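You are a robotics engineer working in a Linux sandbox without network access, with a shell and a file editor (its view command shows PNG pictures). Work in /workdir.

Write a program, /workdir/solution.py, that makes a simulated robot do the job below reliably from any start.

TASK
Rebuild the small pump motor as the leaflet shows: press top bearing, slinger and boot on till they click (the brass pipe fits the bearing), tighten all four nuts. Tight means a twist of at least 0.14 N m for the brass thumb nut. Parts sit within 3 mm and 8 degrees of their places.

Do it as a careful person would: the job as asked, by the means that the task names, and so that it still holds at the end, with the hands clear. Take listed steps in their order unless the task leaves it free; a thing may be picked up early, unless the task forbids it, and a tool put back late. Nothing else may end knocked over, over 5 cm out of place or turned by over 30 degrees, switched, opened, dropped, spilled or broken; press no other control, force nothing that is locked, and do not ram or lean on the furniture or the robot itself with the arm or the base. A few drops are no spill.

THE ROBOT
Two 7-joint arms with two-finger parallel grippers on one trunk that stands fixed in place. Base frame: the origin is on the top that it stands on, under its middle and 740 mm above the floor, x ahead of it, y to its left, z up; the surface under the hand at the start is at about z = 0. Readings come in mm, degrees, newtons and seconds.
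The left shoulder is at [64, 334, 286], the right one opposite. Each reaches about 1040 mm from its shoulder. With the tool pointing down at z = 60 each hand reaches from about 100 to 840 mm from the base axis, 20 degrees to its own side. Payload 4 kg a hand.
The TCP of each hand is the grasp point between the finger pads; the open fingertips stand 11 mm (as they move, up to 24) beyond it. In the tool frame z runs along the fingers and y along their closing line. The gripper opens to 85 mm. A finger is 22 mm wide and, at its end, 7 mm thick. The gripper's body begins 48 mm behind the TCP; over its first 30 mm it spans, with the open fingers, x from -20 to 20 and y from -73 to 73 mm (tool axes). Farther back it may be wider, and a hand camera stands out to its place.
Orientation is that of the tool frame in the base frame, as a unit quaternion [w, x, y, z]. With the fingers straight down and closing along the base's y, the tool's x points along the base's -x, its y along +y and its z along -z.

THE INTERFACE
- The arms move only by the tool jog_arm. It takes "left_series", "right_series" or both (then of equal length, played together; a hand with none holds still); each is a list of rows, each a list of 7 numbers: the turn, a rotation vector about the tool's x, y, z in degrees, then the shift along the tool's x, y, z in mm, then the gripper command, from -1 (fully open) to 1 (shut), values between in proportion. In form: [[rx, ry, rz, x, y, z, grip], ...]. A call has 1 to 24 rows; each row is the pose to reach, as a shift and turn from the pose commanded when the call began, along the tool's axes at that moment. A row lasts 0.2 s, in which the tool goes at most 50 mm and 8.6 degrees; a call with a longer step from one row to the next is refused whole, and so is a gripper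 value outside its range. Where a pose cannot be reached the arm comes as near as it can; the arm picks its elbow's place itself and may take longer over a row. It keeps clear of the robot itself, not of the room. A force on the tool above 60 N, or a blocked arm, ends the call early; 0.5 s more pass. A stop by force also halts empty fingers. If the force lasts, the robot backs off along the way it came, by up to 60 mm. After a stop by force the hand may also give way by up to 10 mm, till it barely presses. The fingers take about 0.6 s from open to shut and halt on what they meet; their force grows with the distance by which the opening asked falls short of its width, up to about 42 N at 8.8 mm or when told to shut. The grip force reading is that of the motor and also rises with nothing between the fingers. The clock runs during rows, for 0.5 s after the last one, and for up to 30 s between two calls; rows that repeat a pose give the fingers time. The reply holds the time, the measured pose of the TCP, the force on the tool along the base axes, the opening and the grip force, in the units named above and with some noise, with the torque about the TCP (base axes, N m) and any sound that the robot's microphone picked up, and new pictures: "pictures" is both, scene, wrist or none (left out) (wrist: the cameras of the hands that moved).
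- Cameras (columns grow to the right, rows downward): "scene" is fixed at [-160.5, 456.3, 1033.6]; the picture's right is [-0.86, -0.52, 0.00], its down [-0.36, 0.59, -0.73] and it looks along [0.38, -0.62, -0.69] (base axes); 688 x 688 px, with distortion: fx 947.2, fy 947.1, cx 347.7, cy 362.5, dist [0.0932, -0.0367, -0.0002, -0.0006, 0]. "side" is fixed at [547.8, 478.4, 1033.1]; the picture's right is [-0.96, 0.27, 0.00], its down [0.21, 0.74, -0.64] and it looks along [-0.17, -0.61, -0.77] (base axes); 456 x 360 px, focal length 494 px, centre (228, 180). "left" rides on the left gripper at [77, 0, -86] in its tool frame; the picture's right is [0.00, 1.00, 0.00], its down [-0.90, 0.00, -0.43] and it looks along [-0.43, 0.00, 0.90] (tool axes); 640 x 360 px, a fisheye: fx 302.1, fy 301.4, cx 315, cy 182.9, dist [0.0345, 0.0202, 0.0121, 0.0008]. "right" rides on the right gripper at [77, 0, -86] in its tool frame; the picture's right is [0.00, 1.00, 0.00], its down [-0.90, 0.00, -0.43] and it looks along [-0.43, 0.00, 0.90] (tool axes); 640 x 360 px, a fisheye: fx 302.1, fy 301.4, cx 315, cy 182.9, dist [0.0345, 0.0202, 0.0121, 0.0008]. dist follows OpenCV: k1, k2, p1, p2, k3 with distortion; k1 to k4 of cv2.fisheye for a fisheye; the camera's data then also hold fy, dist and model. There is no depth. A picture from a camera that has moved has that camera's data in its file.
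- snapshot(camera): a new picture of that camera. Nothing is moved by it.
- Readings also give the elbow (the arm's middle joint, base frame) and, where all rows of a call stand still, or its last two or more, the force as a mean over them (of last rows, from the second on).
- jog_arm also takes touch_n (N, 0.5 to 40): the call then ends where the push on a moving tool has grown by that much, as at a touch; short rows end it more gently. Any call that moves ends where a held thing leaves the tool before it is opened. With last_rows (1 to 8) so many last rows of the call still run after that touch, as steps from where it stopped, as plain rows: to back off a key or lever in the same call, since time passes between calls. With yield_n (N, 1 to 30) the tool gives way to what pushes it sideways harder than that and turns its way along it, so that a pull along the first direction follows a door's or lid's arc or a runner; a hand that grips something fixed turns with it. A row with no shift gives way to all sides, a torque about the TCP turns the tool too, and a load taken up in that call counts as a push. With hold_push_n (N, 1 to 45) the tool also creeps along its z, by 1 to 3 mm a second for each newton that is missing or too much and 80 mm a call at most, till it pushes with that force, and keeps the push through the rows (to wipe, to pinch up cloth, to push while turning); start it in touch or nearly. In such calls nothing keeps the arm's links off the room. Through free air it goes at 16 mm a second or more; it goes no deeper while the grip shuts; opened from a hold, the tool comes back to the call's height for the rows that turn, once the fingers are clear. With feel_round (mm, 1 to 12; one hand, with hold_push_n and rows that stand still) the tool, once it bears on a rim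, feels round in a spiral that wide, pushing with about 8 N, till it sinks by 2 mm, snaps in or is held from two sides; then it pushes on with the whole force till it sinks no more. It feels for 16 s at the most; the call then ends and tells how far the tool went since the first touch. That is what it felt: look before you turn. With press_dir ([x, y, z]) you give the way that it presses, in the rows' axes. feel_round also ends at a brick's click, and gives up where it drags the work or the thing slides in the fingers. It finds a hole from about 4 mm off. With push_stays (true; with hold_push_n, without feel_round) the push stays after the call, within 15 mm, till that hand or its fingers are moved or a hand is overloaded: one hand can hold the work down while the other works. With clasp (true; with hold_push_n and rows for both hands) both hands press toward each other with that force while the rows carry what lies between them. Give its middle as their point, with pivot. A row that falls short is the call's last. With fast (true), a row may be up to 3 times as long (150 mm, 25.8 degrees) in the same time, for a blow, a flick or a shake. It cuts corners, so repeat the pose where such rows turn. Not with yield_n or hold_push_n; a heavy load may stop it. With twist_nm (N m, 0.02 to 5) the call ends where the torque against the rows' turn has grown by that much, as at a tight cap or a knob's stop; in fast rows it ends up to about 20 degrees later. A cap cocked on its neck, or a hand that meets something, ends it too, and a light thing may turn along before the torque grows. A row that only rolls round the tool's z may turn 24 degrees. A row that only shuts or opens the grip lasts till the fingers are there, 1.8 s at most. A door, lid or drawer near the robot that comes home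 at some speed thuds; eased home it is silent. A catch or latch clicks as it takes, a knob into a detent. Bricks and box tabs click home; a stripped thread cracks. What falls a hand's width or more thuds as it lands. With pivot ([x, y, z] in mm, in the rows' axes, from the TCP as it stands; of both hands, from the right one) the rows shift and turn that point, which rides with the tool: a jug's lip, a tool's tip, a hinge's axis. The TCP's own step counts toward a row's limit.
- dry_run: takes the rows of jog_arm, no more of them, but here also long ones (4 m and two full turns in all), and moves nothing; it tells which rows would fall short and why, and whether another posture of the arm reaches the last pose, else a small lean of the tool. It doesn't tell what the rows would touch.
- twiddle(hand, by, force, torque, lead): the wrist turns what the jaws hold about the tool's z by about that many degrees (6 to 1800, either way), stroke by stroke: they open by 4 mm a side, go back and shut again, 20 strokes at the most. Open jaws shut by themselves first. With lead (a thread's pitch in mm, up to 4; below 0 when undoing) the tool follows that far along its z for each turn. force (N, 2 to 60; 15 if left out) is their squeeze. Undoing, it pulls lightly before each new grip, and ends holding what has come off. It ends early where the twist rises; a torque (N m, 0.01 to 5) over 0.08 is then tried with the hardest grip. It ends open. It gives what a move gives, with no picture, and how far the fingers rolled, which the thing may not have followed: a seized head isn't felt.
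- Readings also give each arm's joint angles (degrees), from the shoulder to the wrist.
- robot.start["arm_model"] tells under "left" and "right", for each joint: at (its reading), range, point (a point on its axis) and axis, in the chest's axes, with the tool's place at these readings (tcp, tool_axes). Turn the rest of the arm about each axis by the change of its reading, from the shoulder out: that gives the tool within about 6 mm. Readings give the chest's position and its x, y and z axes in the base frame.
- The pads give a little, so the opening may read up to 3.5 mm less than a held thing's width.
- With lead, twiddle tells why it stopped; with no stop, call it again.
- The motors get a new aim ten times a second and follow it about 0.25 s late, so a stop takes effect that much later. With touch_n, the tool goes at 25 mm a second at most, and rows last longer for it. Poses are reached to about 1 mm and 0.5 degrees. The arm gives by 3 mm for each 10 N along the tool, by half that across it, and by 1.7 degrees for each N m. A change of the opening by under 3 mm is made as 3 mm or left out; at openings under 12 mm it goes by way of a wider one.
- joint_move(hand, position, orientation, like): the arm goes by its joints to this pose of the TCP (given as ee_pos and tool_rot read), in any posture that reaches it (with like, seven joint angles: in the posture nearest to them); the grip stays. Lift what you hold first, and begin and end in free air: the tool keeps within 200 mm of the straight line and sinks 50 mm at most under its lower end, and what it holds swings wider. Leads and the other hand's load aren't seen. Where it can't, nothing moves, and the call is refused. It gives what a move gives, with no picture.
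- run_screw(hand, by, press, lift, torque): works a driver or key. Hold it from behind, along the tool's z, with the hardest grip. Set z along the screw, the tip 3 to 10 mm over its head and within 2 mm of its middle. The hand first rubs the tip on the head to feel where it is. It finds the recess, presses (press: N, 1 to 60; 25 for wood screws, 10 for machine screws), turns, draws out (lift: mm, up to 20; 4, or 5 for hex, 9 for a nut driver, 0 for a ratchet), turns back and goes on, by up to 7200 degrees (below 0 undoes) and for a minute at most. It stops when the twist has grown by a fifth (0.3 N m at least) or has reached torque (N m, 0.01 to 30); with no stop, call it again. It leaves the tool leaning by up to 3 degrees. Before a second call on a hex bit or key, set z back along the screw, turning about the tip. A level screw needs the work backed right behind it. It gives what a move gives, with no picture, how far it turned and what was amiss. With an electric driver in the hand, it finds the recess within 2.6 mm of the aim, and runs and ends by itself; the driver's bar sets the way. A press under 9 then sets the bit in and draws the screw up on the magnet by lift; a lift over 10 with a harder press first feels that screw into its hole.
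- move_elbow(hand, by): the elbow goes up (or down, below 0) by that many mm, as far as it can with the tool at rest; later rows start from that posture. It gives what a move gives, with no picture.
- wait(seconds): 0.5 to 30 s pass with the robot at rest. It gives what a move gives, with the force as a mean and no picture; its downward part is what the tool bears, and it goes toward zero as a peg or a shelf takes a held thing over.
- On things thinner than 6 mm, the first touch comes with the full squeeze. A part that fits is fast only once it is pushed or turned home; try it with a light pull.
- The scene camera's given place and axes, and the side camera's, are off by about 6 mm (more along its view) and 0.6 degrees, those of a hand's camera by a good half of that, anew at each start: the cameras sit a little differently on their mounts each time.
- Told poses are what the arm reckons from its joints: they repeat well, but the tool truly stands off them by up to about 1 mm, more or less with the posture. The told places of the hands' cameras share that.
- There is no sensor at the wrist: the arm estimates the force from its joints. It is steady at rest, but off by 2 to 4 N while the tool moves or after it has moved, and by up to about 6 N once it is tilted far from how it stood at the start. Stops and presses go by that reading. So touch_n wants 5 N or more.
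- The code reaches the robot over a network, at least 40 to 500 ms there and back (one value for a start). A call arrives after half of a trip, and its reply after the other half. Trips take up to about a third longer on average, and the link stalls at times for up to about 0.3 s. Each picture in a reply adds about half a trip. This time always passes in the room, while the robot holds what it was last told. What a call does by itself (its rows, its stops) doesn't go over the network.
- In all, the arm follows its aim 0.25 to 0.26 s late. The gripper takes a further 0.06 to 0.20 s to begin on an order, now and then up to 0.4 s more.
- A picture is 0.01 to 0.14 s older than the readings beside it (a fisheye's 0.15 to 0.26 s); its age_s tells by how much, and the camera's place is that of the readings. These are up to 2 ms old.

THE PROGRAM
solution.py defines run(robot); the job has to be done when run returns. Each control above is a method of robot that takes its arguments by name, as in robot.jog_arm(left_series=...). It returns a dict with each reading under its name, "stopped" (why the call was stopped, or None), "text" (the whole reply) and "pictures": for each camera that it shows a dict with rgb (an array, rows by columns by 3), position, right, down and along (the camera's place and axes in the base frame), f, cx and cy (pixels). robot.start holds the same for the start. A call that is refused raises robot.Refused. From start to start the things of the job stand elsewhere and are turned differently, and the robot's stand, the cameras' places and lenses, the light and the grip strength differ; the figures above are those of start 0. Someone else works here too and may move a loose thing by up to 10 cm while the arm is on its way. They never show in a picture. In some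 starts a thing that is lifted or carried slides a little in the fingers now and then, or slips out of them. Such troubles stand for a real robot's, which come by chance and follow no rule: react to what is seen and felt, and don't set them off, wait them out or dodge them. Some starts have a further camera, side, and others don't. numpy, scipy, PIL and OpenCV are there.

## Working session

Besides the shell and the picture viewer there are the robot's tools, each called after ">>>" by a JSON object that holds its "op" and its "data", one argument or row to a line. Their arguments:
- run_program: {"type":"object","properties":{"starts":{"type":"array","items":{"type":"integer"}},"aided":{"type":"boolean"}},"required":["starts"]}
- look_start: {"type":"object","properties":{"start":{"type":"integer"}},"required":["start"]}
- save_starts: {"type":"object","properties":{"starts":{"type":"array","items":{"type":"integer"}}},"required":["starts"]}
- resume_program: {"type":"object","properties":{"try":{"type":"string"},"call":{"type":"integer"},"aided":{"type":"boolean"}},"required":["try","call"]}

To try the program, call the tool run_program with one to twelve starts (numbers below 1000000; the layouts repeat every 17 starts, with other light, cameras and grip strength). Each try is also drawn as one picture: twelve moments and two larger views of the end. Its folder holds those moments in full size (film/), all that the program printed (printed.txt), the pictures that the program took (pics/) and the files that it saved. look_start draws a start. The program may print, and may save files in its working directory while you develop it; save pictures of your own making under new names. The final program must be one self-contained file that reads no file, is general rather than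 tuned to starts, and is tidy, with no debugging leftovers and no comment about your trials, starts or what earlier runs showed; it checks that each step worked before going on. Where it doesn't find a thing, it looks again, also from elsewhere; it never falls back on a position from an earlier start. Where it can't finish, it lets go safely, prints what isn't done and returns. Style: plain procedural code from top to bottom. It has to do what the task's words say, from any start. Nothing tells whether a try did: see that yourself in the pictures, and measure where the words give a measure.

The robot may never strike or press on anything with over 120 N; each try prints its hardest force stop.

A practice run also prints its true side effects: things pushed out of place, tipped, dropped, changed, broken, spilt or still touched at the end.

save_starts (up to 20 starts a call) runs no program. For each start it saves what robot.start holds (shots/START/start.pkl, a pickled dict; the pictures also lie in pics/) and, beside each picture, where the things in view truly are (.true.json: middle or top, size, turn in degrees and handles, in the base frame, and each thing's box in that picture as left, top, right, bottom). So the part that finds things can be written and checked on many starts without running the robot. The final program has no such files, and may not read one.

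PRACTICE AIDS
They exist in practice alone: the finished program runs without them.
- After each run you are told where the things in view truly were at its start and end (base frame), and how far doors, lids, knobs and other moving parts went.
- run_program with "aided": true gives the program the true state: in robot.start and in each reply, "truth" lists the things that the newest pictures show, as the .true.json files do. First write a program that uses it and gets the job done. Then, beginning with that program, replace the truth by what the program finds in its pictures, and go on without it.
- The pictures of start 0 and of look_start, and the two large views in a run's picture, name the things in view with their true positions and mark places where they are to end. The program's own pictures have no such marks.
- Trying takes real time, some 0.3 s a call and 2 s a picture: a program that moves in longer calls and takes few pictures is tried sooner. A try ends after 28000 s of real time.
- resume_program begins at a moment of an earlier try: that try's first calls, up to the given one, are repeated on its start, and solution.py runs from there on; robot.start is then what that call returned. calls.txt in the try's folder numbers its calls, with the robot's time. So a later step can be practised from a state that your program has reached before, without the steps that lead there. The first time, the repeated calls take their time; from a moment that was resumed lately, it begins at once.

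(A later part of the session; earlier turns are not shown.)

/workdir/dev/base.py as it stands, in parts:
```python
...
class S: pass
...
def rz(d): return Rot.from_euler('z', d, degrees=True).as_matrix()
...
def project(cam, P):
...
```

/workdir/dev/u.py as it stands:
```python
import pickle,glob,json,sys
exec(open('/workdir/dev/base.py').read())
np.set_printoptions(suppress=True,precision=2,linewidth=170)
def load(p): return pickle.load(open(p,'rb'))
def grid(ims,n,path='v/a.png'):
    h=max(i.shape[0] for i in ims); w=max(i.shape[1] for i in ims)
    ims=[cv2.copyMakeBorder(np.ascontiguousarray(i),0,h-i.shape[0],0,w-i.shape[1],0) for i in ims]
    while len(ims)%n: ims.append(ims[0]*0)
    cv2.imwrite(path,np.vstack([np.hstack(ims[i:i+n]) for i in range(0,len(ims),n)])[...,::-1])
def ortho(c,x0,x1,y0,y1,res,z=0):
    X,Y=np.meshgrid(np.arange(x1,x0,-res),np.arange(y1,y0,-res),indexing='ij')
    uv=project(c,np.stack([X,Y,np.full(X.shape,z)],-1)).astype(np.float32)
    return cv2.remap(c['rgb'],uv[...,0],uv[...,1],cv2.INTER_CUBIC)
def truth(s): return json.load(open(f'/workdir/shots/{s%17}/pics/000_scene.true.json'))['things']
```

```bash
cd /workdir; D=$(ls -d runs/*|tail -1); grep -v jmove $D/log.txt | cut -c1-150; grep jmove $D/log.txt | head -6;  python3 -c "
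exec(open('dev/u.py').read())
V=load('$D/views.pkl')
T=dict(jig=[380,-230,50],spring=[403,-115,4],bearing=[248,-156,5],slinger=[197,-228,5],sleeve=[184,-279,6],boot=[150,-198,8],spacer=[310,-334,5],nut=[305,-468,7],stator=[204,-450,50],fan=[149,-568,14],rotor=[332,-627,69],bell=[454,-638,16],pipe=[491,-421,40],cap=[415,-310,35])
Sz=dict(jig=95,stator=60,rotor=80,bell=65,fan=40,pipe=45,cap=42)
ims=[]
for v in V[6:]:
    t=np.array(T[v['tag']],float); d=t-v['position']; D=np.linalg.norm(d); d/=D
    r=np.cross(d,[0,0,1.]) if abs(d[2])<0.98 else -np.array(v['right']); r/=np.linalg.norm(r); dn=np.cross(d,r)
    g=np.linspace(-1,1,250)*Sz.get(v['tag'],20); A,B=np.meshgrid(g,g)
    uv=project(v,t+A[...,None]*r+B[...,None]*dn).astype(np.float32)
    ims.append(cv2.remap(v['rgb'],uv[...,0],uv[...,1],cv2.INTER_CUBIC))
grid(ims,6)
"
```

```text
54/69 jig [ 348.61 -230.    154.51    0.    -25.  ] [-0.21  0.3   0.39 -0.21 -0.07] [7.6, 5.0, -26.7, 144.8, 60.3, 18.9, -89.9]
58/74 jig [ 380.   -356.91  101.84  -90.     30.  ] [-0.5   0.01 -0.94 -0.02  0.23] [-51.1, 35.3, -29.5, 119.6, -15.9, 42.9, -52.5]
68/84 spring [ 370.87 -115.     43.51    0.    -25.  ] [ 0.13 -2.6   2.49  0.14 -0.18] [83.1, 40.6, 45.9, 138.6, 53.0, -10.6, -102.7]
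70/86 refused [ 225.28 -178.72  200.     45.    -25.  ] [ 37. -22.  -0. 144.  -7.  27.  13.] 0.14206826736100633 it found no way there; nothing moved
72/89 bearing [ 225.28 -178.72   44.51   45.    -25.  ] [ 93.42  38.82  97.89 -28.37  -0.35] [65.2, 7.9, 18.3, 145.4, 63.7, 11.4, -92.1]
76/94 bearing [ 207.52 -196.48   48.24   45.     30.  ] [-0.22  0.68  0.96 -0.27  0.11] [25.9, 41.2, -23.7, 123.7, 17.5, 50.0, -18.8]
82/100 slinger [ 166.76 -249.17   63.54   35.      0.  ] [  0.04   0.17 112.26   0.17   0.07] [14.4, -14.1, -16.4, 145.0, -5.3, 48.8, 8.2]
85/104 slinger [ 150.1  -260.84   48.24   35.     30.  ] [-0.   -0.56 -0.14 -0.18  0.11] [13.0, 40.1, -30.6, 139.2, 24.8, 38.8, -31.7]
94/113 sleeve [ 130.2  -298.58   49.24   20.     30.  ] [ 0.2  -0.42  0.26  0.11  0.1 ] [-25.4, 78.5, -85.6, 145.1, 56.2, 75.1, -91.5]
104/124 boot [ 118.52 -235.51   63.75   50.     30.  ] [-0.22  0.11  0.15  0.04  0.13] [52.0, 31.9, -1.8, 140.1, -1.3, 38.0, -2.5]
118/138 spacer [ 299.59 -315.98   51.48  -60.    -10.  ] [ 0.71 -5.42  2.82 -1.62  1.3 ] [-118.8, -62.2, -85.6, 146.7, -76.1, 62.0, 23.5]
127/148 nut [ 272.87 -468.     46.51    0.    -25.  ] [  0.63   0.   140.59   0.09   0.18] [-66.8, -6.2, -6.8, 144.9, -40.5, 35.2, 92.4]
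130/153 stopped stopped in row 8 (right hand): the force on the tool passed its limit at 78 N (the readings are from after the stop); the commanded po
130/153 nut [ 248.62 -477.94   50.24   10.     30.  ] [ 9.28  7.44 31.96 -1.3  -3.94] [-27.9, 32.5, -7.1, 121.6, 17.1, 52.1, 16.9]
138/162 stator [ 166.2  -428.18  141.11  -30.    -10.  ] [-0.2  -0.52 59.59  0.14  0.21] [-139.7, -41.5, -31.7, 144.9, -31.6, 73.9, 94.3]
141/166 stator [ 241.99 -463.83  114.11  -20.     40.  ] [ 0.31 -0.87 -0.51 -0.1  -0.17] [-166.3, -72.2, -93.8, 109.5, -36.2, 92.8, 71.5]
150/178 fan [ 126.22 -528.54   75.2   -60.    -10.  ] [-0.02 -0.36 88.    0.03 -0.02] [-93.7, -6.8, -15.5, 145.0, -9.3, 32.4, 25.6]
152/182 fan [ 126.5  -541.19   65.47  -50.     30.  ] [-1.    0.19  0.53  0.02  0.09] [-75.1, 37.9, -16.5, 120.9, 18.8, 54.3, -6.2]
159/190 rotor [ 409.71 -598.72  143.74   20.     45.  ] [-0.31 -0.18  0.56 -0.05  0.21] [-18.8, 52.1, 1.2, 73.1, 26.0, 92.1, 32.0]
162/194 rotor [ 276.54 -647.19  196.93   20.    -10.  ] [ 0.06  0.59 -0.53 -0.15  0.17] [-79.1, 17.8, -19.7, 109.7, -4.6, 51.4, 83.1]
168/200 stopped stopped in row 3 (right hand): the arm was blocked (forearm on something outside); the commanded pose is now the measured one
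168/200 bell [ 437.98 -665.75   69.51   60.    -25.  ] [-88.58  29.45  98.49 -21.72   8.04] [-72.0, 27.1, -18.3, 103.7, -10.9, 52.2, 100.7]
170/203 bell [ 452.47 -640.64  103.92   60.     20.  ] [ 0.23  0.04  0.18  0.11 -0.02] [-27.3, 39.6, -1.5, 93.7, 27.2, 51.5, 68.2]
177/210 pipe [ 491.   -452.78  119.51   90.    -25.  ] [-1.    0.28 -0.21 -0.29 -0.26] [-33.1, 39.5, -3.5, 93.0, -22.3, 62.4, 132.9]
181/213 pipe [ 473.22 -390.21   97.43  120.     35.  ] [ 0.48  0.31  2.07 -0.13 -0.91] [45.8, 36.6, 42.5, 127.2, 34.2, 15.2, 75.5]
195/227 cap [ 404.07 -279.97  109.51  -70.    -25.  ] [-0.67 -0.13  0.09 -0.31 -0.28] [33.8, 26.7, 4.9, 123.5, 36.5, 40.5, -129.9]
198/231 cap [ 415.   -345.56  107.43  -90.     35.  ] [ 0.3  -0.54  0.17  0.11  0.23] [-48.0, 38.8, -27.5, 113.1, -20.4, 48.2, -50.3]
216/247 85 85.2 [280.0, -239.3, 17.3] [280.1, -239.4, 17.3] [-0.3, 0.1, 0.9]
227/257 60 60.4 [283.0, -239.0, 19.1] [283.0, -239.0, 19.1] [-0.8, 1.0, 4.5]
235/265 40 40.4 [282.4, -238.6, 23.1] [282.6, -238.8, 23.2] [0.3, 0.2, 2.8]
242/271 stopped stopped in row 16 (right hand): the force on the tool changed by as much as was asked; the commanded pose now lies on the row's line, 
243/273 25 25.2 [282.7, -239.0, 24.1] [282.7, -239.0, 24.2] [0.1, 0.6, 1.7]
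250/280 stopped stopped in row 16 (right hand): the force on the tool changed by as much as was asked; the commanded pose now lies on the row's line, 
252/281 0 0.0 [282.2, -238.9, 24.0] [282.5, -238.9, 24.0] [-0.7, 1.9, 1.5]
8/8 jmove [ 380. -230.  170. -100.    0.] [  17.   14.   -0.  118.    0.   47. -117.] 0.0 [19.5, 14.3, 2.7, 118.7, -0.8, 47.0, -116.2] None
15/18 jmove [ 380. -230.  170.  -10.    0.] [ 17.  14.  -0. 118.   0.  47. -27.] 0.0 [16.0, 14.5, -1.6, 118.4, 0.7, 47.1, -27.9] None
22/28 jmove [ 380. -230.  170.   80.    0.] [ 17.  14.  -0. 118.   0.  47.  63.] 0.0 [15.3, 14.5, -2.2, 118.4, 0.8, 47.1, 62.0] None
30/37 jmove [ 380. -230.  170.  170.    0.] [ 17.  14.  -0. 118.   0.  47. 153.] 0.0 [16.8, 14.3, -0.5, 118.6, 0.2, 46.9, 152.6] None
40/50 jmove [ 380. -230.  150.   20.    0.] [ 17.  17.  -0. 120.   0.  43.   3.] 0.0 [16.9, 16.6, 0.0, 120.2, -0.3, 43.3, 3.5] None
44/56 jmove [ 380. -230.  260.   20.    0.] [ 17.   7.  -0. 108.   0.  65.   3.] 0.0 [16.7, 7.0, -0.2, 108.2, -0.2, 64.8, 3.3] None
```

View /workdir/v/a.png

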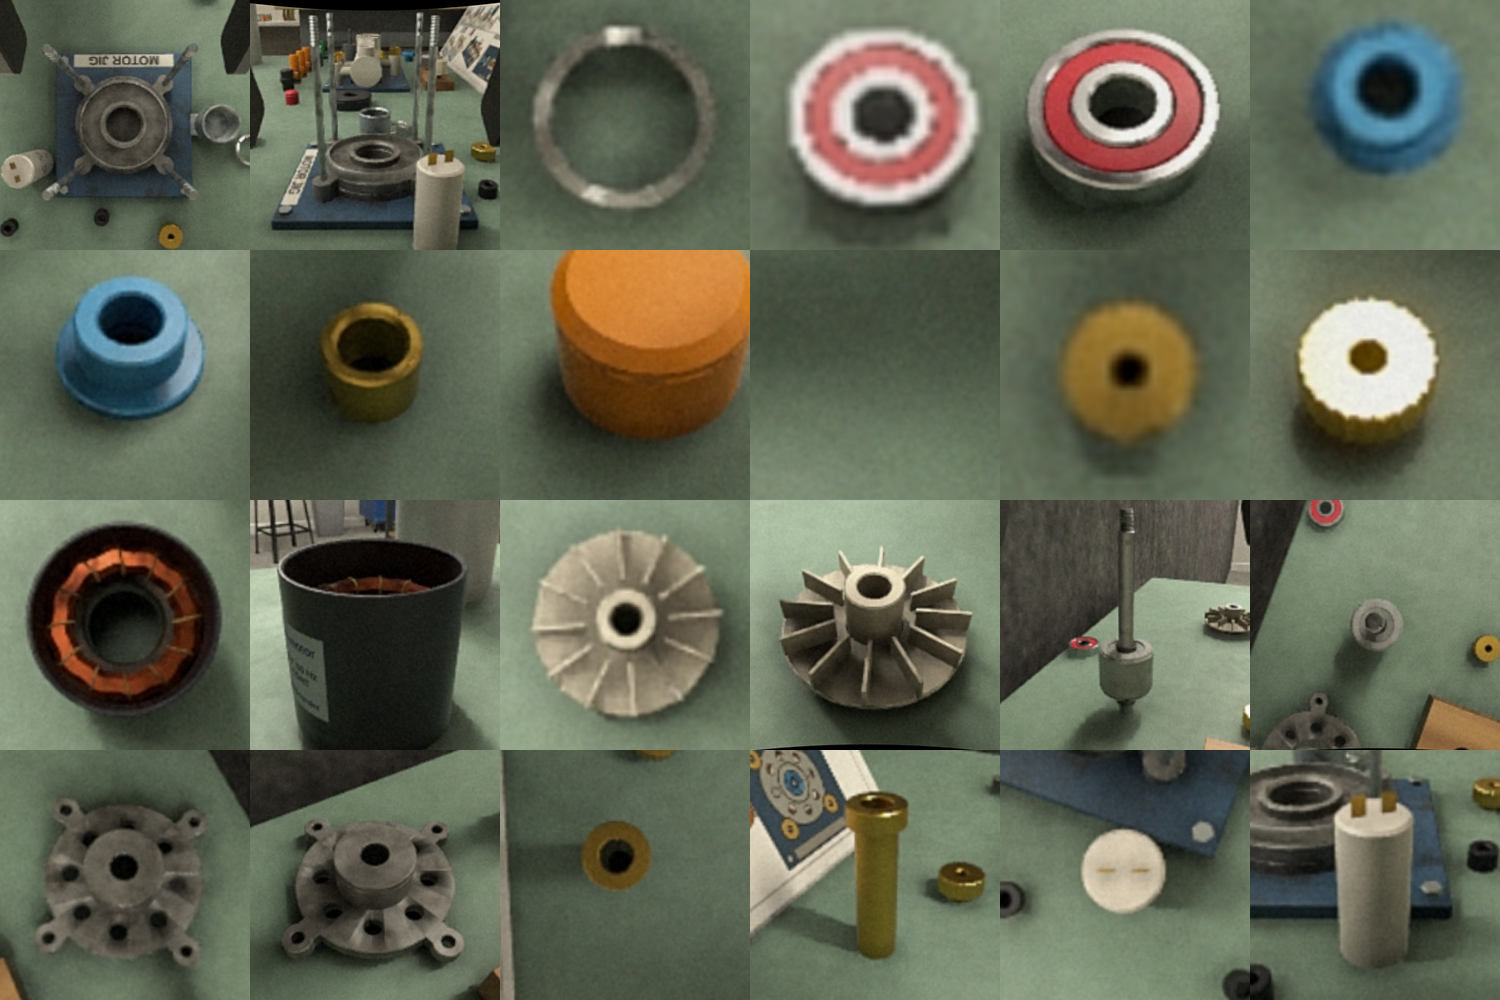

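```bash
cd /workdir; cat >> dev/u.py <<'EOF'
def side(v,c,R,z0,z1,px=500,step=5,rd=None):
    c=np.array(c,float)[:2]; d=c-np.array(v['position'])[:2]; d/=np.linalg.norm(d); r=np.array([d[1],-d[0]]) if rd is None else np.array(rd)
    res=(z1-z0)/px; A,Z=np.meshgrid(np.arange(-R,R,res),np.arange(z1,z0,-res))
    uv=project(v,np.dstack([c[0]+A*r[0],c[1]+A*r[1],Z])).astype(np.float32)
    im=cv2.remap(v['rgb'],uv[...,0],uv[...,1],cv2.INTER_CUBIC); im=(255*(im/255.)**0.7).astype(np.uint8)
    for z in range(0,int(z1),step):
        for a in range(-int(R//step)*step,int(R),step): cv2.circle(im,(int((a+R)/res),int((z1-z)/res)),1,(255,0,255) if a%(2*step) or z%(2*step) else (255,255,0),-1)
        if z%(2*step)==0: cv2.putText(im,str(z),(0,int((z1-z)/res)+4),0,0.4,(255,255,255),1)
    return im
EOF
python3 -c "
exec(open('dev/u.py').read())
V=load('runs/006_start0/views.pkl')
print([(i,v['tag']) for i,v in enumerate(V)])
a=side(V[7],[380,-230],70,-15,150,750,10)
b=ortho(V[6],310,450,-300,-120,0.22,24); b=(255*(b/255.)**0.7).astype(np.uint8)
for x in range(-60,70,10):
  for y in range(-60,110,10): cv2.circle(b,(int((110-y)/.22),int((70-x)/.22)),1,(255,0,255) if x%20 or y%20 else (255,255,0),-1)
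cv2.imwrite('v/a.png',np.hstack([a[:750],cv2.copyMakeBorder(b,0,750-b.shape[0],0,0,0)])[...,::-1])
"
```

```text
[(0, 'calib'), (1, 'calib'), (2, 'calib'), (3, 'calib'), (4, 'calib'), (5, 'calib'), (6, 'jig'), (7, 'jig'), (8, 'spring'), (9, 'bearing'), (10, 'bearing'), (11, 'slinger'), (12, 'slinger'), (13, 'sleeve'), (14, 'boot'), (15, 'spacer'), (16, 'nut'), (17, 'nut'), (18, 'stator'), (19, 'stator'), (20, 'fan'), (21, 'fan'), (22, 'rotor'), (23, 'rotor'), (24, 'bell'), (25, 'bell'), (26, 'pipe'), (27, 'pipe'), (28, 'cap'), (29, 'cap')]
```

View /workdir/v/a.png

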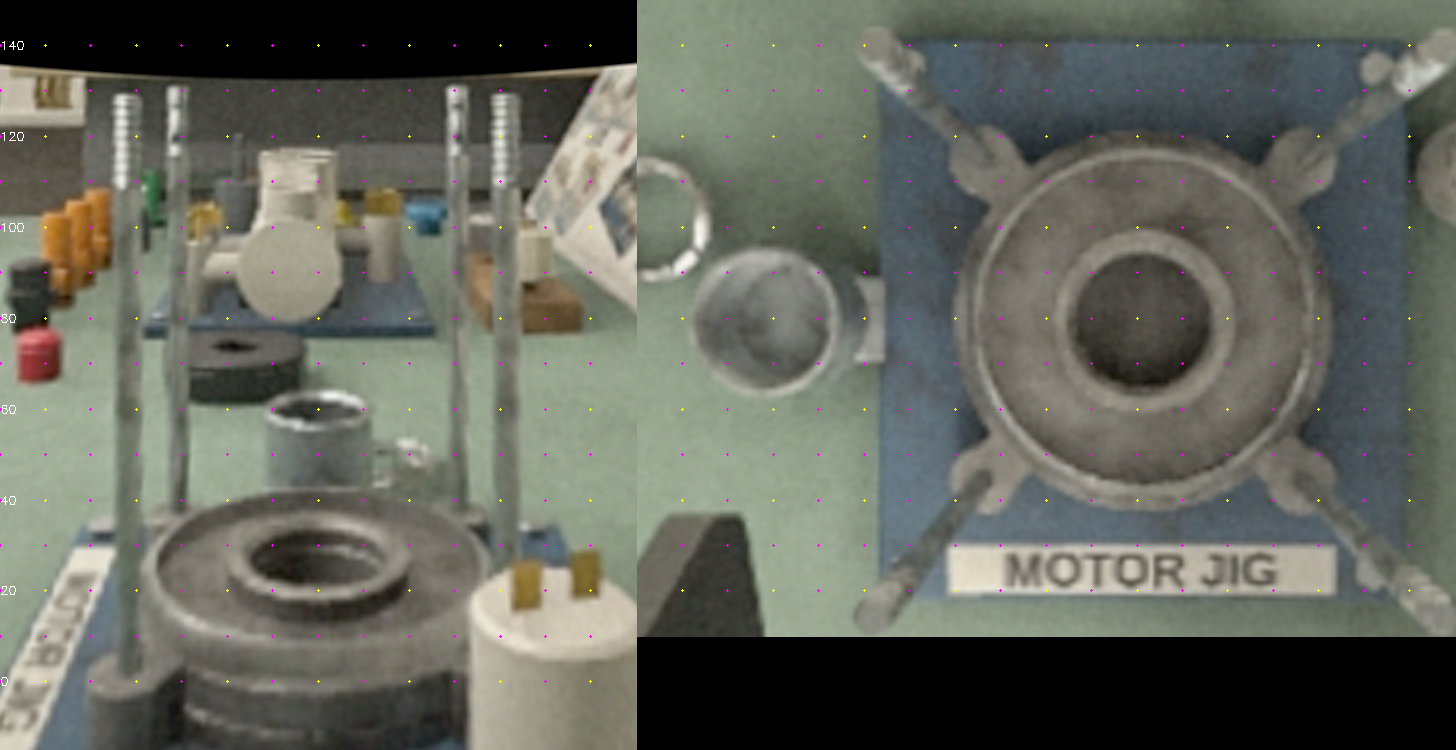

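```bash
cd /workdir; cat > dev/fit0.py <<'EOF'
def corrected(c, cal):
    A = np.array([c['right'], c['down'], c['along']], float)
    u, _, vt = np.linalg.svd(A); A = u @ vt
    B = Rot.from_rotvec(np.radians(cal[3:6])).as_matrix() @ A
    d = dict(c); d.update(position=np.array(c['position'], float) + np.asarray(cal[:3]) @ A, right=B[0], down=B[1], along=B[2])
    return d
def prep(c):
    c['img'] = cv2.GaussianBlur(c['rgb'].astype(np.float32), (0, 0), 0.6); return c
def sample(img, uv):
    uv = np.asarray(uv, np.float32); sh = uv.shape[:-1]; uv = uv.reshape(-1, sh[-1], 2)
    out = cv2.remap(img, uv[..., 0], uv[..., 1], cv2.INTER_LINEAR, borderMode=cv2.BORDER_REPLICATE)
    return out.reshape(*sh, *img.shape[2:])
def normals(c, P, T):
    uv = project(c, P); t = project(c, P + 0.1 * T) - uv
    t /= np.linalg.norm(t, axis=-1, keepdims=True) + 1e-9
    return uv, np.stack([t[..., 1], -t[..., 0]], -1)
def find_edges(img, uv, n, reach):
    s = np.arange(-math.ceil(reach * 2) - 3, math.ceil(reach * 2) + 4) * 0.5
    t = np.stack([-n[:, 1], n[:, 0]], -1)
    prof = sum(sample(img, (uv + k * t)[:, None] + s[:, None] * n[:, None]) for k in (-1, 0, 1)) / 3
    g = np.linalg.norm(prof[:, 3:] - prof[:, :-3], axis=2); s = s[1:-2] + 0.25
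    peak = (g[:, 1:-1] >= g[:, :-2]) & (g[:, 1:-1] >= g[:, 2:])
    i = np.argmax(peak * g[:, 1:-1] * np.exp(-0.5 * (s[1:-1] / reach * 1.5) ** 2), 1) + 1; k = np.arange(len(i))
    a, b, c = g[k, i - 1], g[k, i], g[k, i + 1]
    return s[i] + 0.25 * np.clip((a - c) / np.minimum(a - 2 * b + c, -1e-6), -1, 1), b * peak[k, i - 1]
def fit_edges(model, x0, sigma, reaches, ok=None):
    x0 = np.array(x0, float); x = x0.copy(); sigma = np.array(sigma, float)
    for reach in reaches:
        terms = model(x); found = []
        for c, P, T, vis in terms:
            uv, n = normals(c, P, T)
            vis = vis & (uv > 4).all(1) & (uv < [635, 355]).all(1)
            off, g = find_edges(c['img'], uv, n, reach)
            found.append((uv + off[:, None] * n, n, vis * np.clip((g - 4) / 16, 0, 1), vis))
        def res(x): return np.concatenate([((project(c, P) - f[0]) * f[1]).sum(1) for (c, P, T, v), f in zip(model(x), found)])
        w0 = np.concatenate([f[2] for f in found]); r0 = res(x); h = np.minimum(sigma, 1) * 0.01
        Jm = np.stack([(res(x + h[i] * np.eye(len(x))[i]) - r0) / h[i] for i in range(len(x))], 1)
        dx = np.zeros(len(x))
        for k in range(6):
            r = r0 + Jm @ dx; w = w0 / (1 + (r / max(0.4, reach / (2 + k))) ** 2)
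            H = Jm.T @ (w[:, None] * Jm) + np.diag(1 / sigma ** 2)
            dx = -np.linalg.solve(H, Jm.T @ (w * r0) + (x - x0) / sigma ** 2)
        x = x + dx
    r = r0 + Jm @ dx; vis = np.concatenate([f[3] for f in found])
    S.dbg = (model(x), found, r, np.sqrt(np.diag(np.linalg.inv(H))))
    return x, ((np.abs(r) < 0.7) & (w0 > 0.2)).sum() / max(1, vis.sum())
def circle(cx, cy, z, r, n=48):
    a = (np.arange(n) + .5) * 2 * np.pi / n; c, s = np.cos(a), np.sin(a)
    return np.stack([cx + r * c, cy + r * s, z + 0 * a], 1), np.stack([-s, c, 0 * a], 1)
def segment(a, b, n=16):
    a, b = np.array(a, float), np.array(b, float); t = (np.arange(n)[:, None] + .5) / n
    return a + (b - a) * t, np.tile((b - a) / np.linalg.norm(b - a), (n, 1))
def show(i, centre, half, px=500):
    terms, found, r, sd = S.dbg; c, P, T, vis = terms[i]; f = found[i]
    u = project(c, centre); k = px / (2 * half)
    M = np.array([[k, 0, px / 2 - k * u[0]], [0, k, px / 2 - k * u[1]]])
    im = cv2.warpAffine((255 * (c['rgb'] / 255.) ** 0.7).astype(np.uint8), M, (px, px), flags=cv2.INTER_CUBIC)
    for p, q, w, v in zip(project(c, P), f[0], f[2], f[3]):
        if v: cv2.circle(im, tuple(np.round(M @ [*p, 1]).astype(int).tolist()), 1, (255, 0, 255) if (abs((p - q) @ (p - q)) < 0.5 and w > 0.2) else (0, 255, 255), -1)
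    return im
EOF
cat > dev/t6.py <<'EOF'
exec(open('dev/u.py').read()); exec(open('dev/fit0.py').read())
V=[prep(v) for v in load('runs/006_start0/views.pkl')[:8]]
G=dict(jx=380,jy=-230,yaw=0,pz=6,px1=66,px0=-66,py=62,lx0=-65,lx1=-53,ly=45,br=15.5,bz=26,bo=19.5,sx=55,sy=55,sr=3.7,sz=8,cy=86,cr=16,cz=25,ci=13.5,cx=0)
names=list(G)
def model(x):
    g=dict(zip(names,x[6:])); out=[]
    for v in V:
        c=corrected(v,x[:6]); E=[]; Rz=rz(g['yaw']); o=np.array([g['jx'],g['jy'],0]); cl=(c['position']-o)@Rz
        z=g['pz']
        for a,b in [((g['lx0'],-g['ly'],z),(g['lx0'],g['ly'],z)),((g['lx1'],-g['ly'],z),(g['lx1'],g['ly'],z)),((g['lx0'],-g['ly'],z),(g['lx1'],-g['ly'],z)),((g['lx0'],g['ly'],z),(g['lx1'],g['ly'],z))]:
            E.append((*segment(a,b,24 if a[0]==b[0] else 6),True))
        E.append((*segment((g['px1'],-58,z),(g['px1'],58,z),24),cl[0]<g['px1']))
        E.append((*segment((g['px0'],-58,z),(g['px0'],58,z),24),cl[0]>g['px0']))
        for s in (1,-1): E.append((*segment((-60,s*g['py'],z),(60,s*g['py'],z),24),s*cl[1]<g['py']))
        for s in (1,-1):
            for t in (1,-1): E.append((*circle(s*g['sx'],t*g['sy'],g['sz'],g['sr'],10),True))
        E.append((*circle(0,0,g['bz'],g['br']),True)); E.append((*circle(0,0,g['bz'],g['bo']),True))
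        E.append((*circle(g['cx'],g['cy'],g['cz'],g['cr']),True)); E.append((*circle(g['cx'],g['cy'],g['cz'],g['ci']),True))
        out.append((c,np.vstack([e[0] for e in E])@Rz.T+o,np.vstack([e[1] for e in E])@Rz.T,np.concatenate([np.full(len(e[0]),e[2]) for e in E])))
    return out
x,q=fit_edges(model,[0]*6+list(G.values()),[4,4,4,.4,.4,.4]+[3]*len(G),[6,5,4,3,3,2,2,1.5,1.5])
print(x[:6],q,S.dbg[3][:6]); print({k:round(float(v),2) for k,v in zip(names,x[6:])})
grid([show(i,[380,-220,10],h) for i,h in ((0,130),(2,130),(6,135))],3)
EOF
python3 dev/t6.py
```

```text
[-1.04 -2.76 -1.59  0.47 -0.24 -0.15] 0.7769073569482289 [0.31 0.23 0.38 0.05 0.07 0.09]
{'jx': 379.79, 'jy': -231.17, 'yaw': -0.26, 'pz': 8.92, 'px1': 65.63, 'px0': -64.34, 'py': 61.86, 'lx0': -64.33, 'lx1': -52.72, 'ly': 45.36, 'br': 15.52, 'bz': 26.22, 'bo': 15.53, 'sx': 58.3, 'sy': 54.28, 'sr': 3.85, 'sz': 11.77, 'cy': 80.67, 'cr': 14.9, 'cz': 32.9, 'ci': 14.9, 'cx': 1.12}
```

View /workdir/v/a.png

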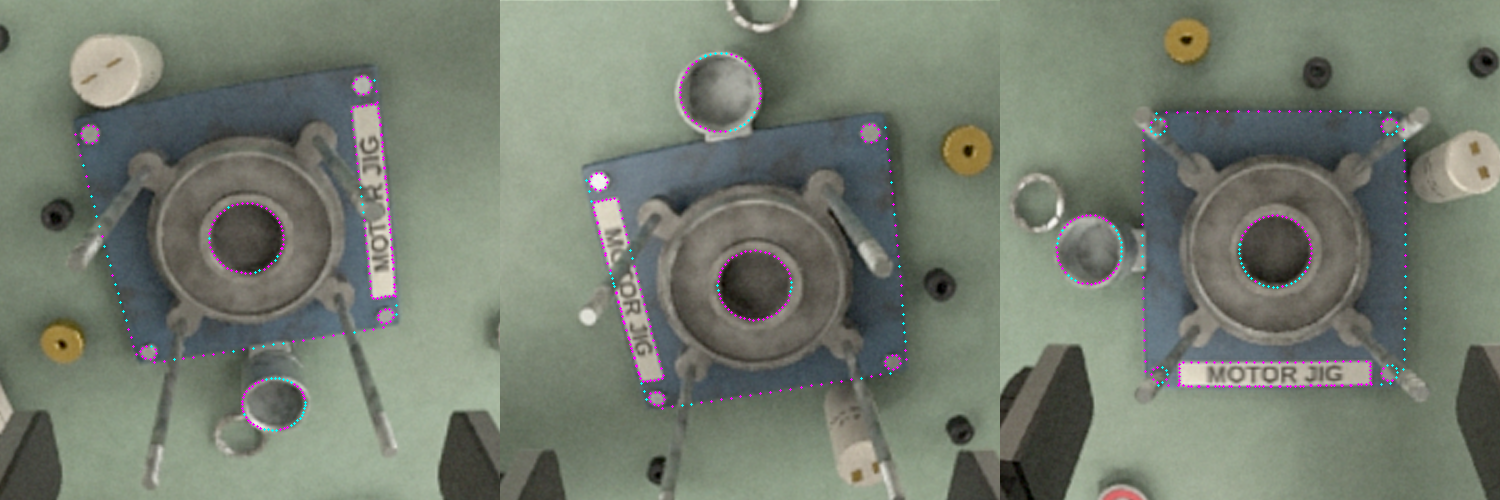

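```bash
cd /workdir; cat > dev/t6.py <<'EOF'
exec(open('dev/u.py').read()); exec(open('dev/fit0.py').read())
V=[prep(v) for v in load('runs/006_start0/views.pkl')[:8]]
G=dict(jx=379.8,jy=-231.1,yaw=-0.26,pz=8.9,px1=65.7,py=61.9,lx0=-64.3,lx1=-52.7,ly=45.4,br=15.5,bz=26.2,bo=19.5,sx=58.3,sy=54.3,sr=3.8,sz=11.8,cy=80.7,cr=16,cz=32.9,ci=13.7,cx=0.5,st=35.4,sw=2.5,sh=130,gr=37,gz=25,zb=0.5)
names=list(G); NV=len(V)
def model(x):
    g=dict(zip(names,x[6:])); out=[]
    for k,v in enumerate(V):
        c=corrected(v,x[:6]); c['position']=c['position']+x[6+len(G)+3*k:][:3]
        E=[]; Rz=rz(g['yaw']); o=np.array([g['jx'],g['jy'],0]); cl=(c['position']-o)@Rz
        z=g['pz']
        for a,b in [((g['lx0'],-g['ly'],z),(g['lx0'],g['ly'],z)),((g['lx1'],-g['ly'],z),(g['lx1'],g['ly'],z)),((g['lx0'],-g['ly'],z),(g['lx1'],-g['ly'],z)),((g['lx0'],g['ly'],z),(g['lx1'],g['ly'],z))]:
            E.append((*segment(a,b,24 if a[0]==b[0] else 6),True))
        E.append((*segment((g['px1'],-58,z),(g['px1'],58,z),24),cl[0]<g['px1']))
        for s in (1,-1):
            E.append((*segment((-60,s*g['py'],z),(60,s*g['py'],z),24),s*cl[1]<g['py'] or k==7))
            E.append((*segment((-60,s*g['py'],g['zb']),(60,s*g['py'],g['zb']),24),s*cl[1]>g['py']+100))
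        for s in (1,-1):
            for t in (1,-1):
                E.append((*circle(s*g['sx'],t*g['sy'],g['sz'],g['sr'],10),True))
                p=np.array([s*g['st'],t*g['st']]); d=p-cl[:2]; d/=np.linalg.norm(d); n=np.array([-d[1],d[0]])
                for u in (1,-1): E.append((*segment((*(p+u*n*g['sw']),60),(*(p+u*n*g['sw']),110),10),True))
                P,T=circle(*p,g['sh'],g['sw'],12); E.append((P,T,(P[:,:2]-p)@d>0.5))
        E.append((*circle(0,0,g['bz'],g['br']),True)); E.append((*circle(0,0,g['bz'],g['bo']),True)); E.append((*circle(0,0,g['gz'],g['gr']),True))
        E.append((*circle(g['cx'],g['cy'],g['cz'],g['cr']),True)); E.append((*circle(g['cx'],g['cy'],g['cz'],g['ci']),True))
        out.append((c,np.vstack([e[0] for e in E])@Rz.T+o,np.vstack([e[1] for e in E])@Rz.T,np.concatenate([np.full(len(e[0]),e[2]) for e in E])))
    return out
for slack in (0.001,0.25):
  x,q=fit_edges(model,[-1.04,-2.76,-1.59,0.47,-0.24,-0.15]+list(G.values())+[0]*3*NV,[4,4,4,.4,.4,.4]+[3]*len(G)+[slack]*3*NV,[2.5,2,2,1.5,1.5,1.5,1.5])
  print(x[:6],q,S.dbg[3][:6]); print({k:round(float(v),2) for k,v in zip(names,x[6:])}); print(x[6+len(G):].reshape(-1,3).T)
grid([show(i,[380,-220,z],h) for i,h,z in ((4,140,10),(6,135,10),(7,120,60))],3)
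EOF
python3 dev/t6.py
```

```text
[-1.29 -2.07 -1.07  0.35 -0.31 -0.05] 0.7596298149074537 [0.15 0.18 0.35 0.04 0.04 0.05]
{'jx': 379.88, 'jy': -231.28, 'yaw': -0.19, 'pz': 9.23, 'px1': 65.28, 'py': 61.77, 'lx0': -64.25, 'lx1': -52.67, 'ly': 45.22, 'br': 15.25, 'bz': 27.92, 'bo': 19.64, 'sx': 58.09, 'sy': 54.09, 'sr': 3.85, 'sz': 12.25, 'cy': 80.25, 'cr': 16.01, 'cz': 33.45, 'ci': 13.69, 'cx': -0.46, 'st': 35.37, 'sw': 2.36, 'sh': 129.65, 'gr': 36.71, 'gz': 24.72, 'zb': 1.4}
[[ 0.  0. -0. -0. -0. -0. -0.  0.]
 [ 0. -0. -0.  0.  0. -0.  0.  0.]
 [-0. -0.  0. -0. -0.  0.  0. -0.]]
[-1.17 -1.44 -0.02  0.18 -0.28 -0.03] 0.736552414310733 [0.25 0.32 0.91 0.05 0.06 0.11]
{'jx': 379.88, 'jy': -231.27, 'yaw': -0.17, 'pz': 8.81, 'px1': 65.12, 'py': 61.69, 'lx0': -64.05, 'lx1': -52.51, 'ly': 45.11, 'br': 15.22, 'bz': 27.67, 'bo': 19.56, 'sx': 57.91, 'sy': 53.94, 'sr': 3.84, 'sz': 11.97, 'cy': 80.31, 'cr': 15.56, 'cz': 31.89, 'ci': 13.67, 'cx': -0.29, 'st': 35.16, 'sw': 2.36, 'sh': 129.61, 'gr': 36.49, 'gz': 24.66, 'zb': 1.31}
[[ 0.06  0.13  0.04 -0.1  -0.01 -0.09 -0.08  0.05]
 [-0.01 -0.09 -0.14  0.1   0.13 -0.16  0.1   0.08]
 [-0.02  0.01  0.03 -0.02 -0.01  0.04  0.09 -0.12]]
```

View /workdir/v/a.png

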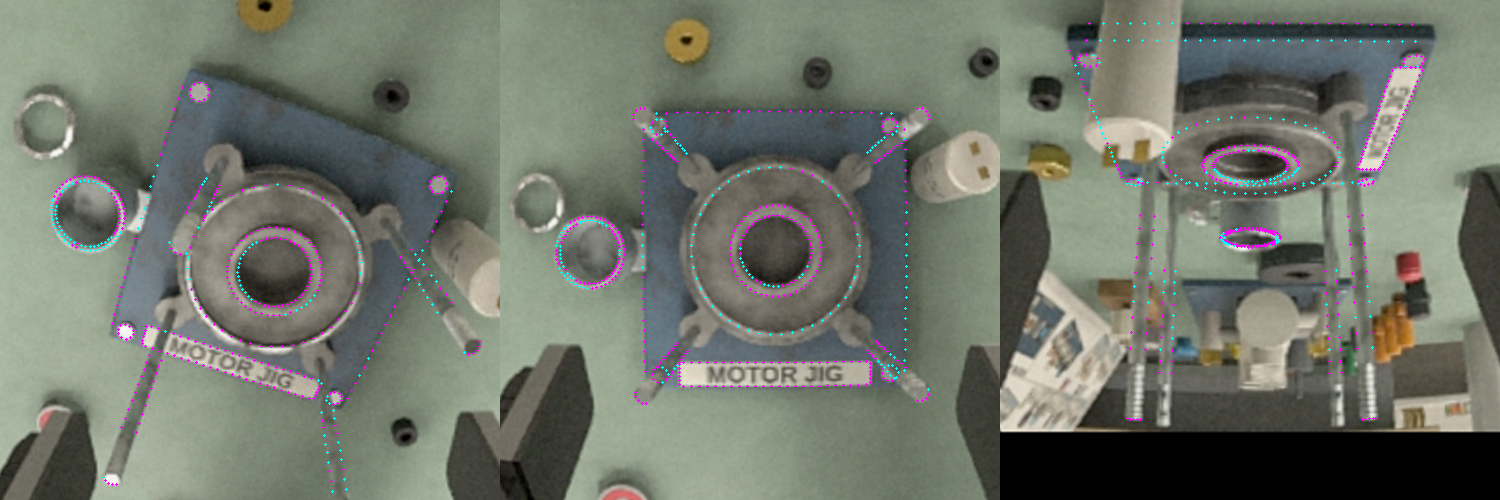

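```bash
cd /workdir; python3 -c "
exec(open('dev/u.py').read()); exec(open('dev/fit0.py').read())
V=[corrected(v,[-1.2,-1.6,-0.3,0.22,-0.29,-0.03]) for v in load('runs/006_start0/views.pkl')]
r1=[side(V[23-1],[332,-627],24,-8,142,800,5),side(V[27],[491,-421],16,-6,80,800,5),side(V[29],[415,-310],16,-8,70,800,5)]
r2=[side(V[12],[197,-228],15,-10,22,266,5),side(V[14],[150,-198],20,-14,36,266,5),side(V[13],[184,-279],15,-10,22,266,5)]
a=np.hstack([r[:800] for r in r1]); w=max(r.shape[1] for r in r2)
b=np.vstack([cv2.copyMakeBorder(r[:266],0,0,0,w-r.shape[1],0) for r in r2]); b=cv2.copyMakeBorder(b,0,2,0,0,0)
c=np.vstack([side(V[21],[149,-568],35,-22,38,400,5)[:400,:460],side(V[25],[454,-638],58,-45,55,400,5)[:400,:460]])
cv2.imwrite('v/a.png',np.hstack([a,b,c])[...,::-1])
"
```

```text
(no output)
```

View /workdir/v/a.png

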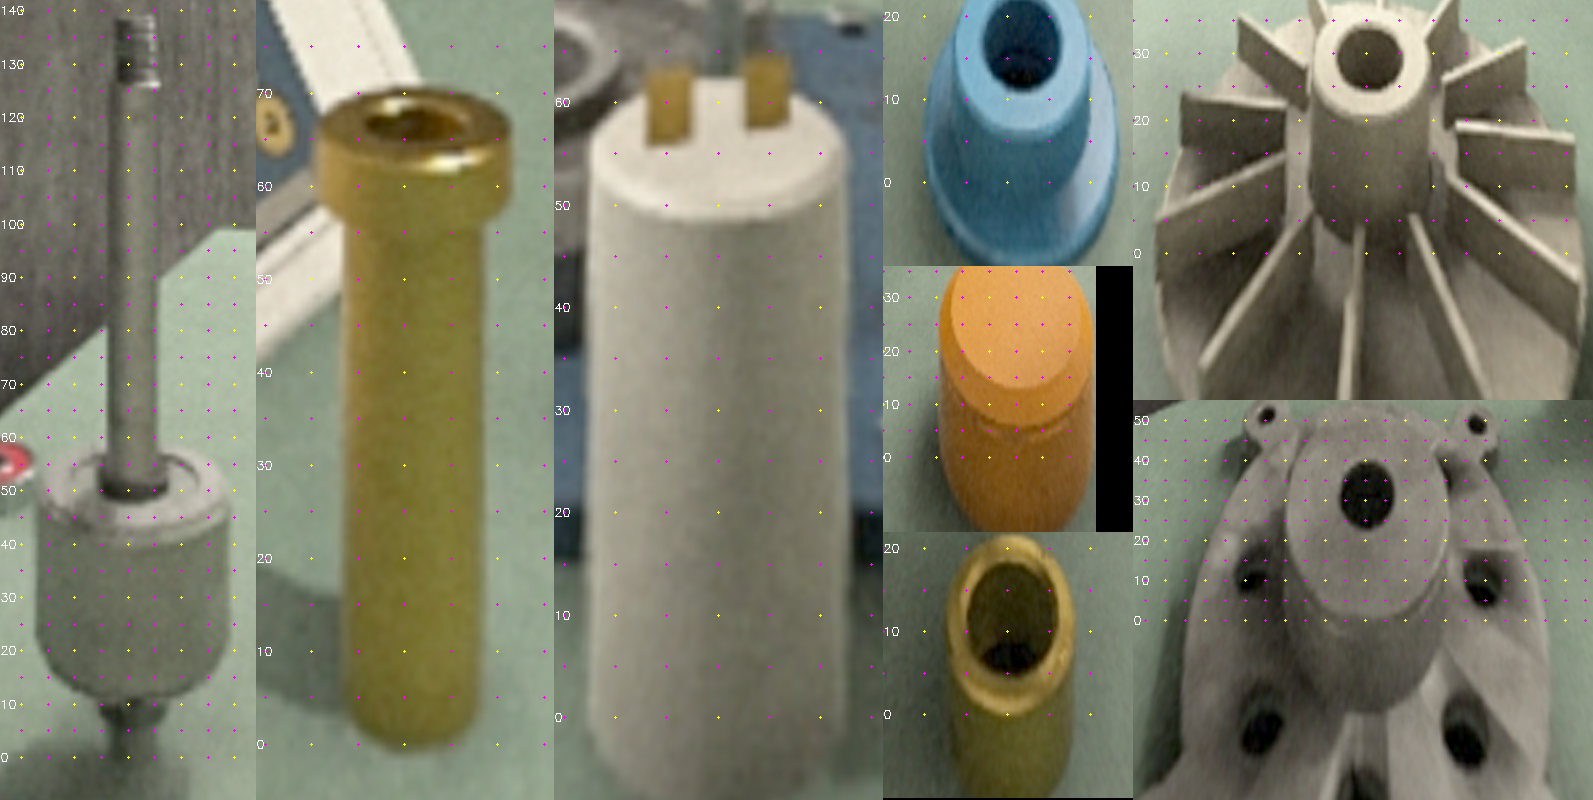

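```bash
cd /workdir; cat > dev/fit1.py <<'EOF'
def hidden_by_tubes(P, eye, tubes, slack=0.35):
    d = eye - P; hid = np.zeros(len(P), bool)
    for ri, ro, z0, z1 in tubes:
        t0 = np.maximum((z0 + slack - P[:, 2]) / d[:, 2], 0); t1 = (z1 - slack - P[:, 2]) / d[:, 2]
        tn = np.clip(-(P[:, :2] * d[:, :2]).sum(1) / ((d[:, :2] ** 2).sum(1) + 1e-9), t0, np.maximum(t0, t1))
        r = [np.linalg.norm(P[:, :2] + t[:, None] * d[:, :2], axis=1) for t in (t0, t1, tn)]
        hid |= (t1 > t0) & (r[2] < ro - slack) & (np.maximum(r[0], r[1]) > ri + slack)
    return hid
def outline(rings, tubes, eye, sides=True):
    E = [circle(0, 0, z, r, int(np.clip(r * 4, 20, 64))) for r, z in rings]
    D = np.linalg.norm(eye[:2]); a = math.atan2(eye[1], eye[0])
    for ri, ro, z0, z1 in tubes:
        for s in (1, -1):
            b = a + s * math.acos(min(1, ro / D)); p = [ro * math.cos(b), ro * math.sin(b)]
            if sides: E.append(segment([*p, z0], [*p, z1], max(1, int((z1 - z0) / 3))))
    P, T = np.vstack([e[0] for e in E]), np.vstack([e[1] for e in E])
    return P, T, ~hidden_by_tubes(P, eye, tubes) & ((T[:, 2] == 0) | (D > 45))
EOF
cat > dev/t7.py <<'EOF'
exec(open('dev/u.py').read()); exec(open('dev/fit0.py').read()); exec(open('dev/fit1.py').read())
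V=[prep(corrected(v,[-1.2,-1.6,-0.3,0.22,-0.29,-0.03])) for v in load('runs/006_start0/views.pkl')]
M=dict(
 bearing=([248,-156],[9,10,11,6],[(15,9),(12.7,9),(8.3,9),(5.2,9),(15,0)],[(5,15,0,9)]),
 slinger=([197,-228],[11,12,13],[(8,14),(5,14),(11.5,1.5)],[(5,11.5,0,2),(5,8,2,14)]),
 sleeve=([184,-279],[11,13],[(8,12),(5.4,12),(8,0)],[(5.3,8,0,12)]),
 boot=([150,-198],[11,14],[(14.5,22),(12,25),(14.5,0)],[(0,14.5,0,22)]),
 nut=([305,-468],[16,17],[(11,13),(2.8,13),(11,4)],[(2.8,11,4,13)]),
 spacer=([465,-253],[6,7,28,29],[(7,10),(3,10),(7,0)],[(3,7,0,10)]),
 spring=([403,-115],[8,6,4],[(14.5,6),(12,6)],[]),
 stator=([204,-450.5],[18,19],[(41,80),(38.5,80),(41,0)],[(38.5,41,0,80)]),
 fan=([149,-568],[20,21],[(9,28),(5.3,28),(30,1)],[(5,30,0,2),(5,9,2,28)]),
 bell=([454,-638],[24,25],[(20,32),(6.5,32),(41,12)],[(0,41,4,12),(6.5,20,12,32)]),
 pipe=([491,-421],[26,27],[(10.5,66.5),(5.6,66.5),(10.5,60),(7.6,0.5)],[(5.6,10.5,60,66.5),(5.6,7.6,0,60)]),
 cap=([415,-310],[28,29,6],[(12.5,54.5),(12.5,0)],[(0,12.5,0,54.5)]),
 rotor=([332,-627],[22,23,25],[(18.5,49),(18.5,21),(4,138)],[(0,18.5,21,49),(0,5,49,126),(0,4,126,138)]))
ims=[]
for k,(p,vi,rings,tubes) in M.items():
    x=np.array([*p,*np.ravel(rings)])
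    def model(x):
        o=np.array([x[0],x[1],0]); out=[]
        for i in vi:
            c=V[i]; E=[circle(0,0,z,r,48) for r,z in x[2:].reshape(-1,2)]; P0=np.vstack([circle(0,0,z,r,48)[0] for r,z in rings])
            out.append((c,np.vstack([e[0] for e in E])+o,np.vstack([e[1] for e in E]),~hidden_by_tubes(P0,c['position']-o,tubes)))
        return out
    x0=x.copy()
    x,q=fit_edges(model,x,[2,2]+[0.01,0.01]*len(rings),[4,3,2])
    x,q=fit_edges(model,x,[2,2]+[0.7,1.5]*len(rings),[2.5,2,2,1.5,1.5])
    print(k,x[:2]-p,x[2:].reshape(-1,2).round(1).tolist(),round(q,2))
    j=1 if k!='spring' else 0; c=V[vi[j]]; hh=max(r[1] for r in rings); cen=np.array([*p,hh/2]); 
    ims.append(show(j,cen,1.15*np.hypot(max(r[0] for r in rings),hh/2)*302/np.linalg.norm(cen-c['position']),214))
grid(ims,7)
EOF
python3 dev/t7.py
```

```text
bearing [0.41 1.14] [[14.8, 10.4], [12.4, 10.8], [7.9, 10.1], [5.0, 10.6], [14.4, -0.2]] 0.79
slinger [-0.2  -0.35] [[7.9, 14.2], [5.2, 13.7], [11.3, 0.6]] 0.29
sleeve [0.07 0.33] [[7.7, 12.6], [5.2, 12.2], [7.6, 1.4]] 0.89
boot [-1.28 -0.8 ] [[14.6, 21.3], [11.8, 25.2], [14.7, -0.3]] 0.2
nut [ 0.24 -0.4 ] [[10.5, 11.2], [2.9, 11.2], [11.1, 3.2]] 0.73
spacer [-0.63  0.84] [[7.0, 10.0], [2.9, 9.9], [6.7, 1.1]] 0.85
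spring [0.   0.32] [[14.4, 6.0], [11.7, 6.0]] 0.78
stator [-1.16 -0.16] [[40.1, 79.9], [39.4, 79.8], [41.1, 0.2]] 0.57
fan [0.19 0.41] [[8.7, 29.8], [5.0, 29.3], [30.8, 1.4]] 0.78
bell [0.08 1.11] [[19.8, 33.0], [6.7, 33.0], [41.5, 13.0]] 0.85
pipe [-0.83 -0.65] [[9.9, 67.0], [5.7, 65.8], [10.2, 59.4], [7.6, 0.5]] 0.48
cap [-0.14  0.09] [[12.5, 55.7], [12.5, 2.2]] 0.9
rotor [-0.1   0.55] [[18.3, 49.4], [17.9, 22.8], [3.8, 138.5]] 0.59
```

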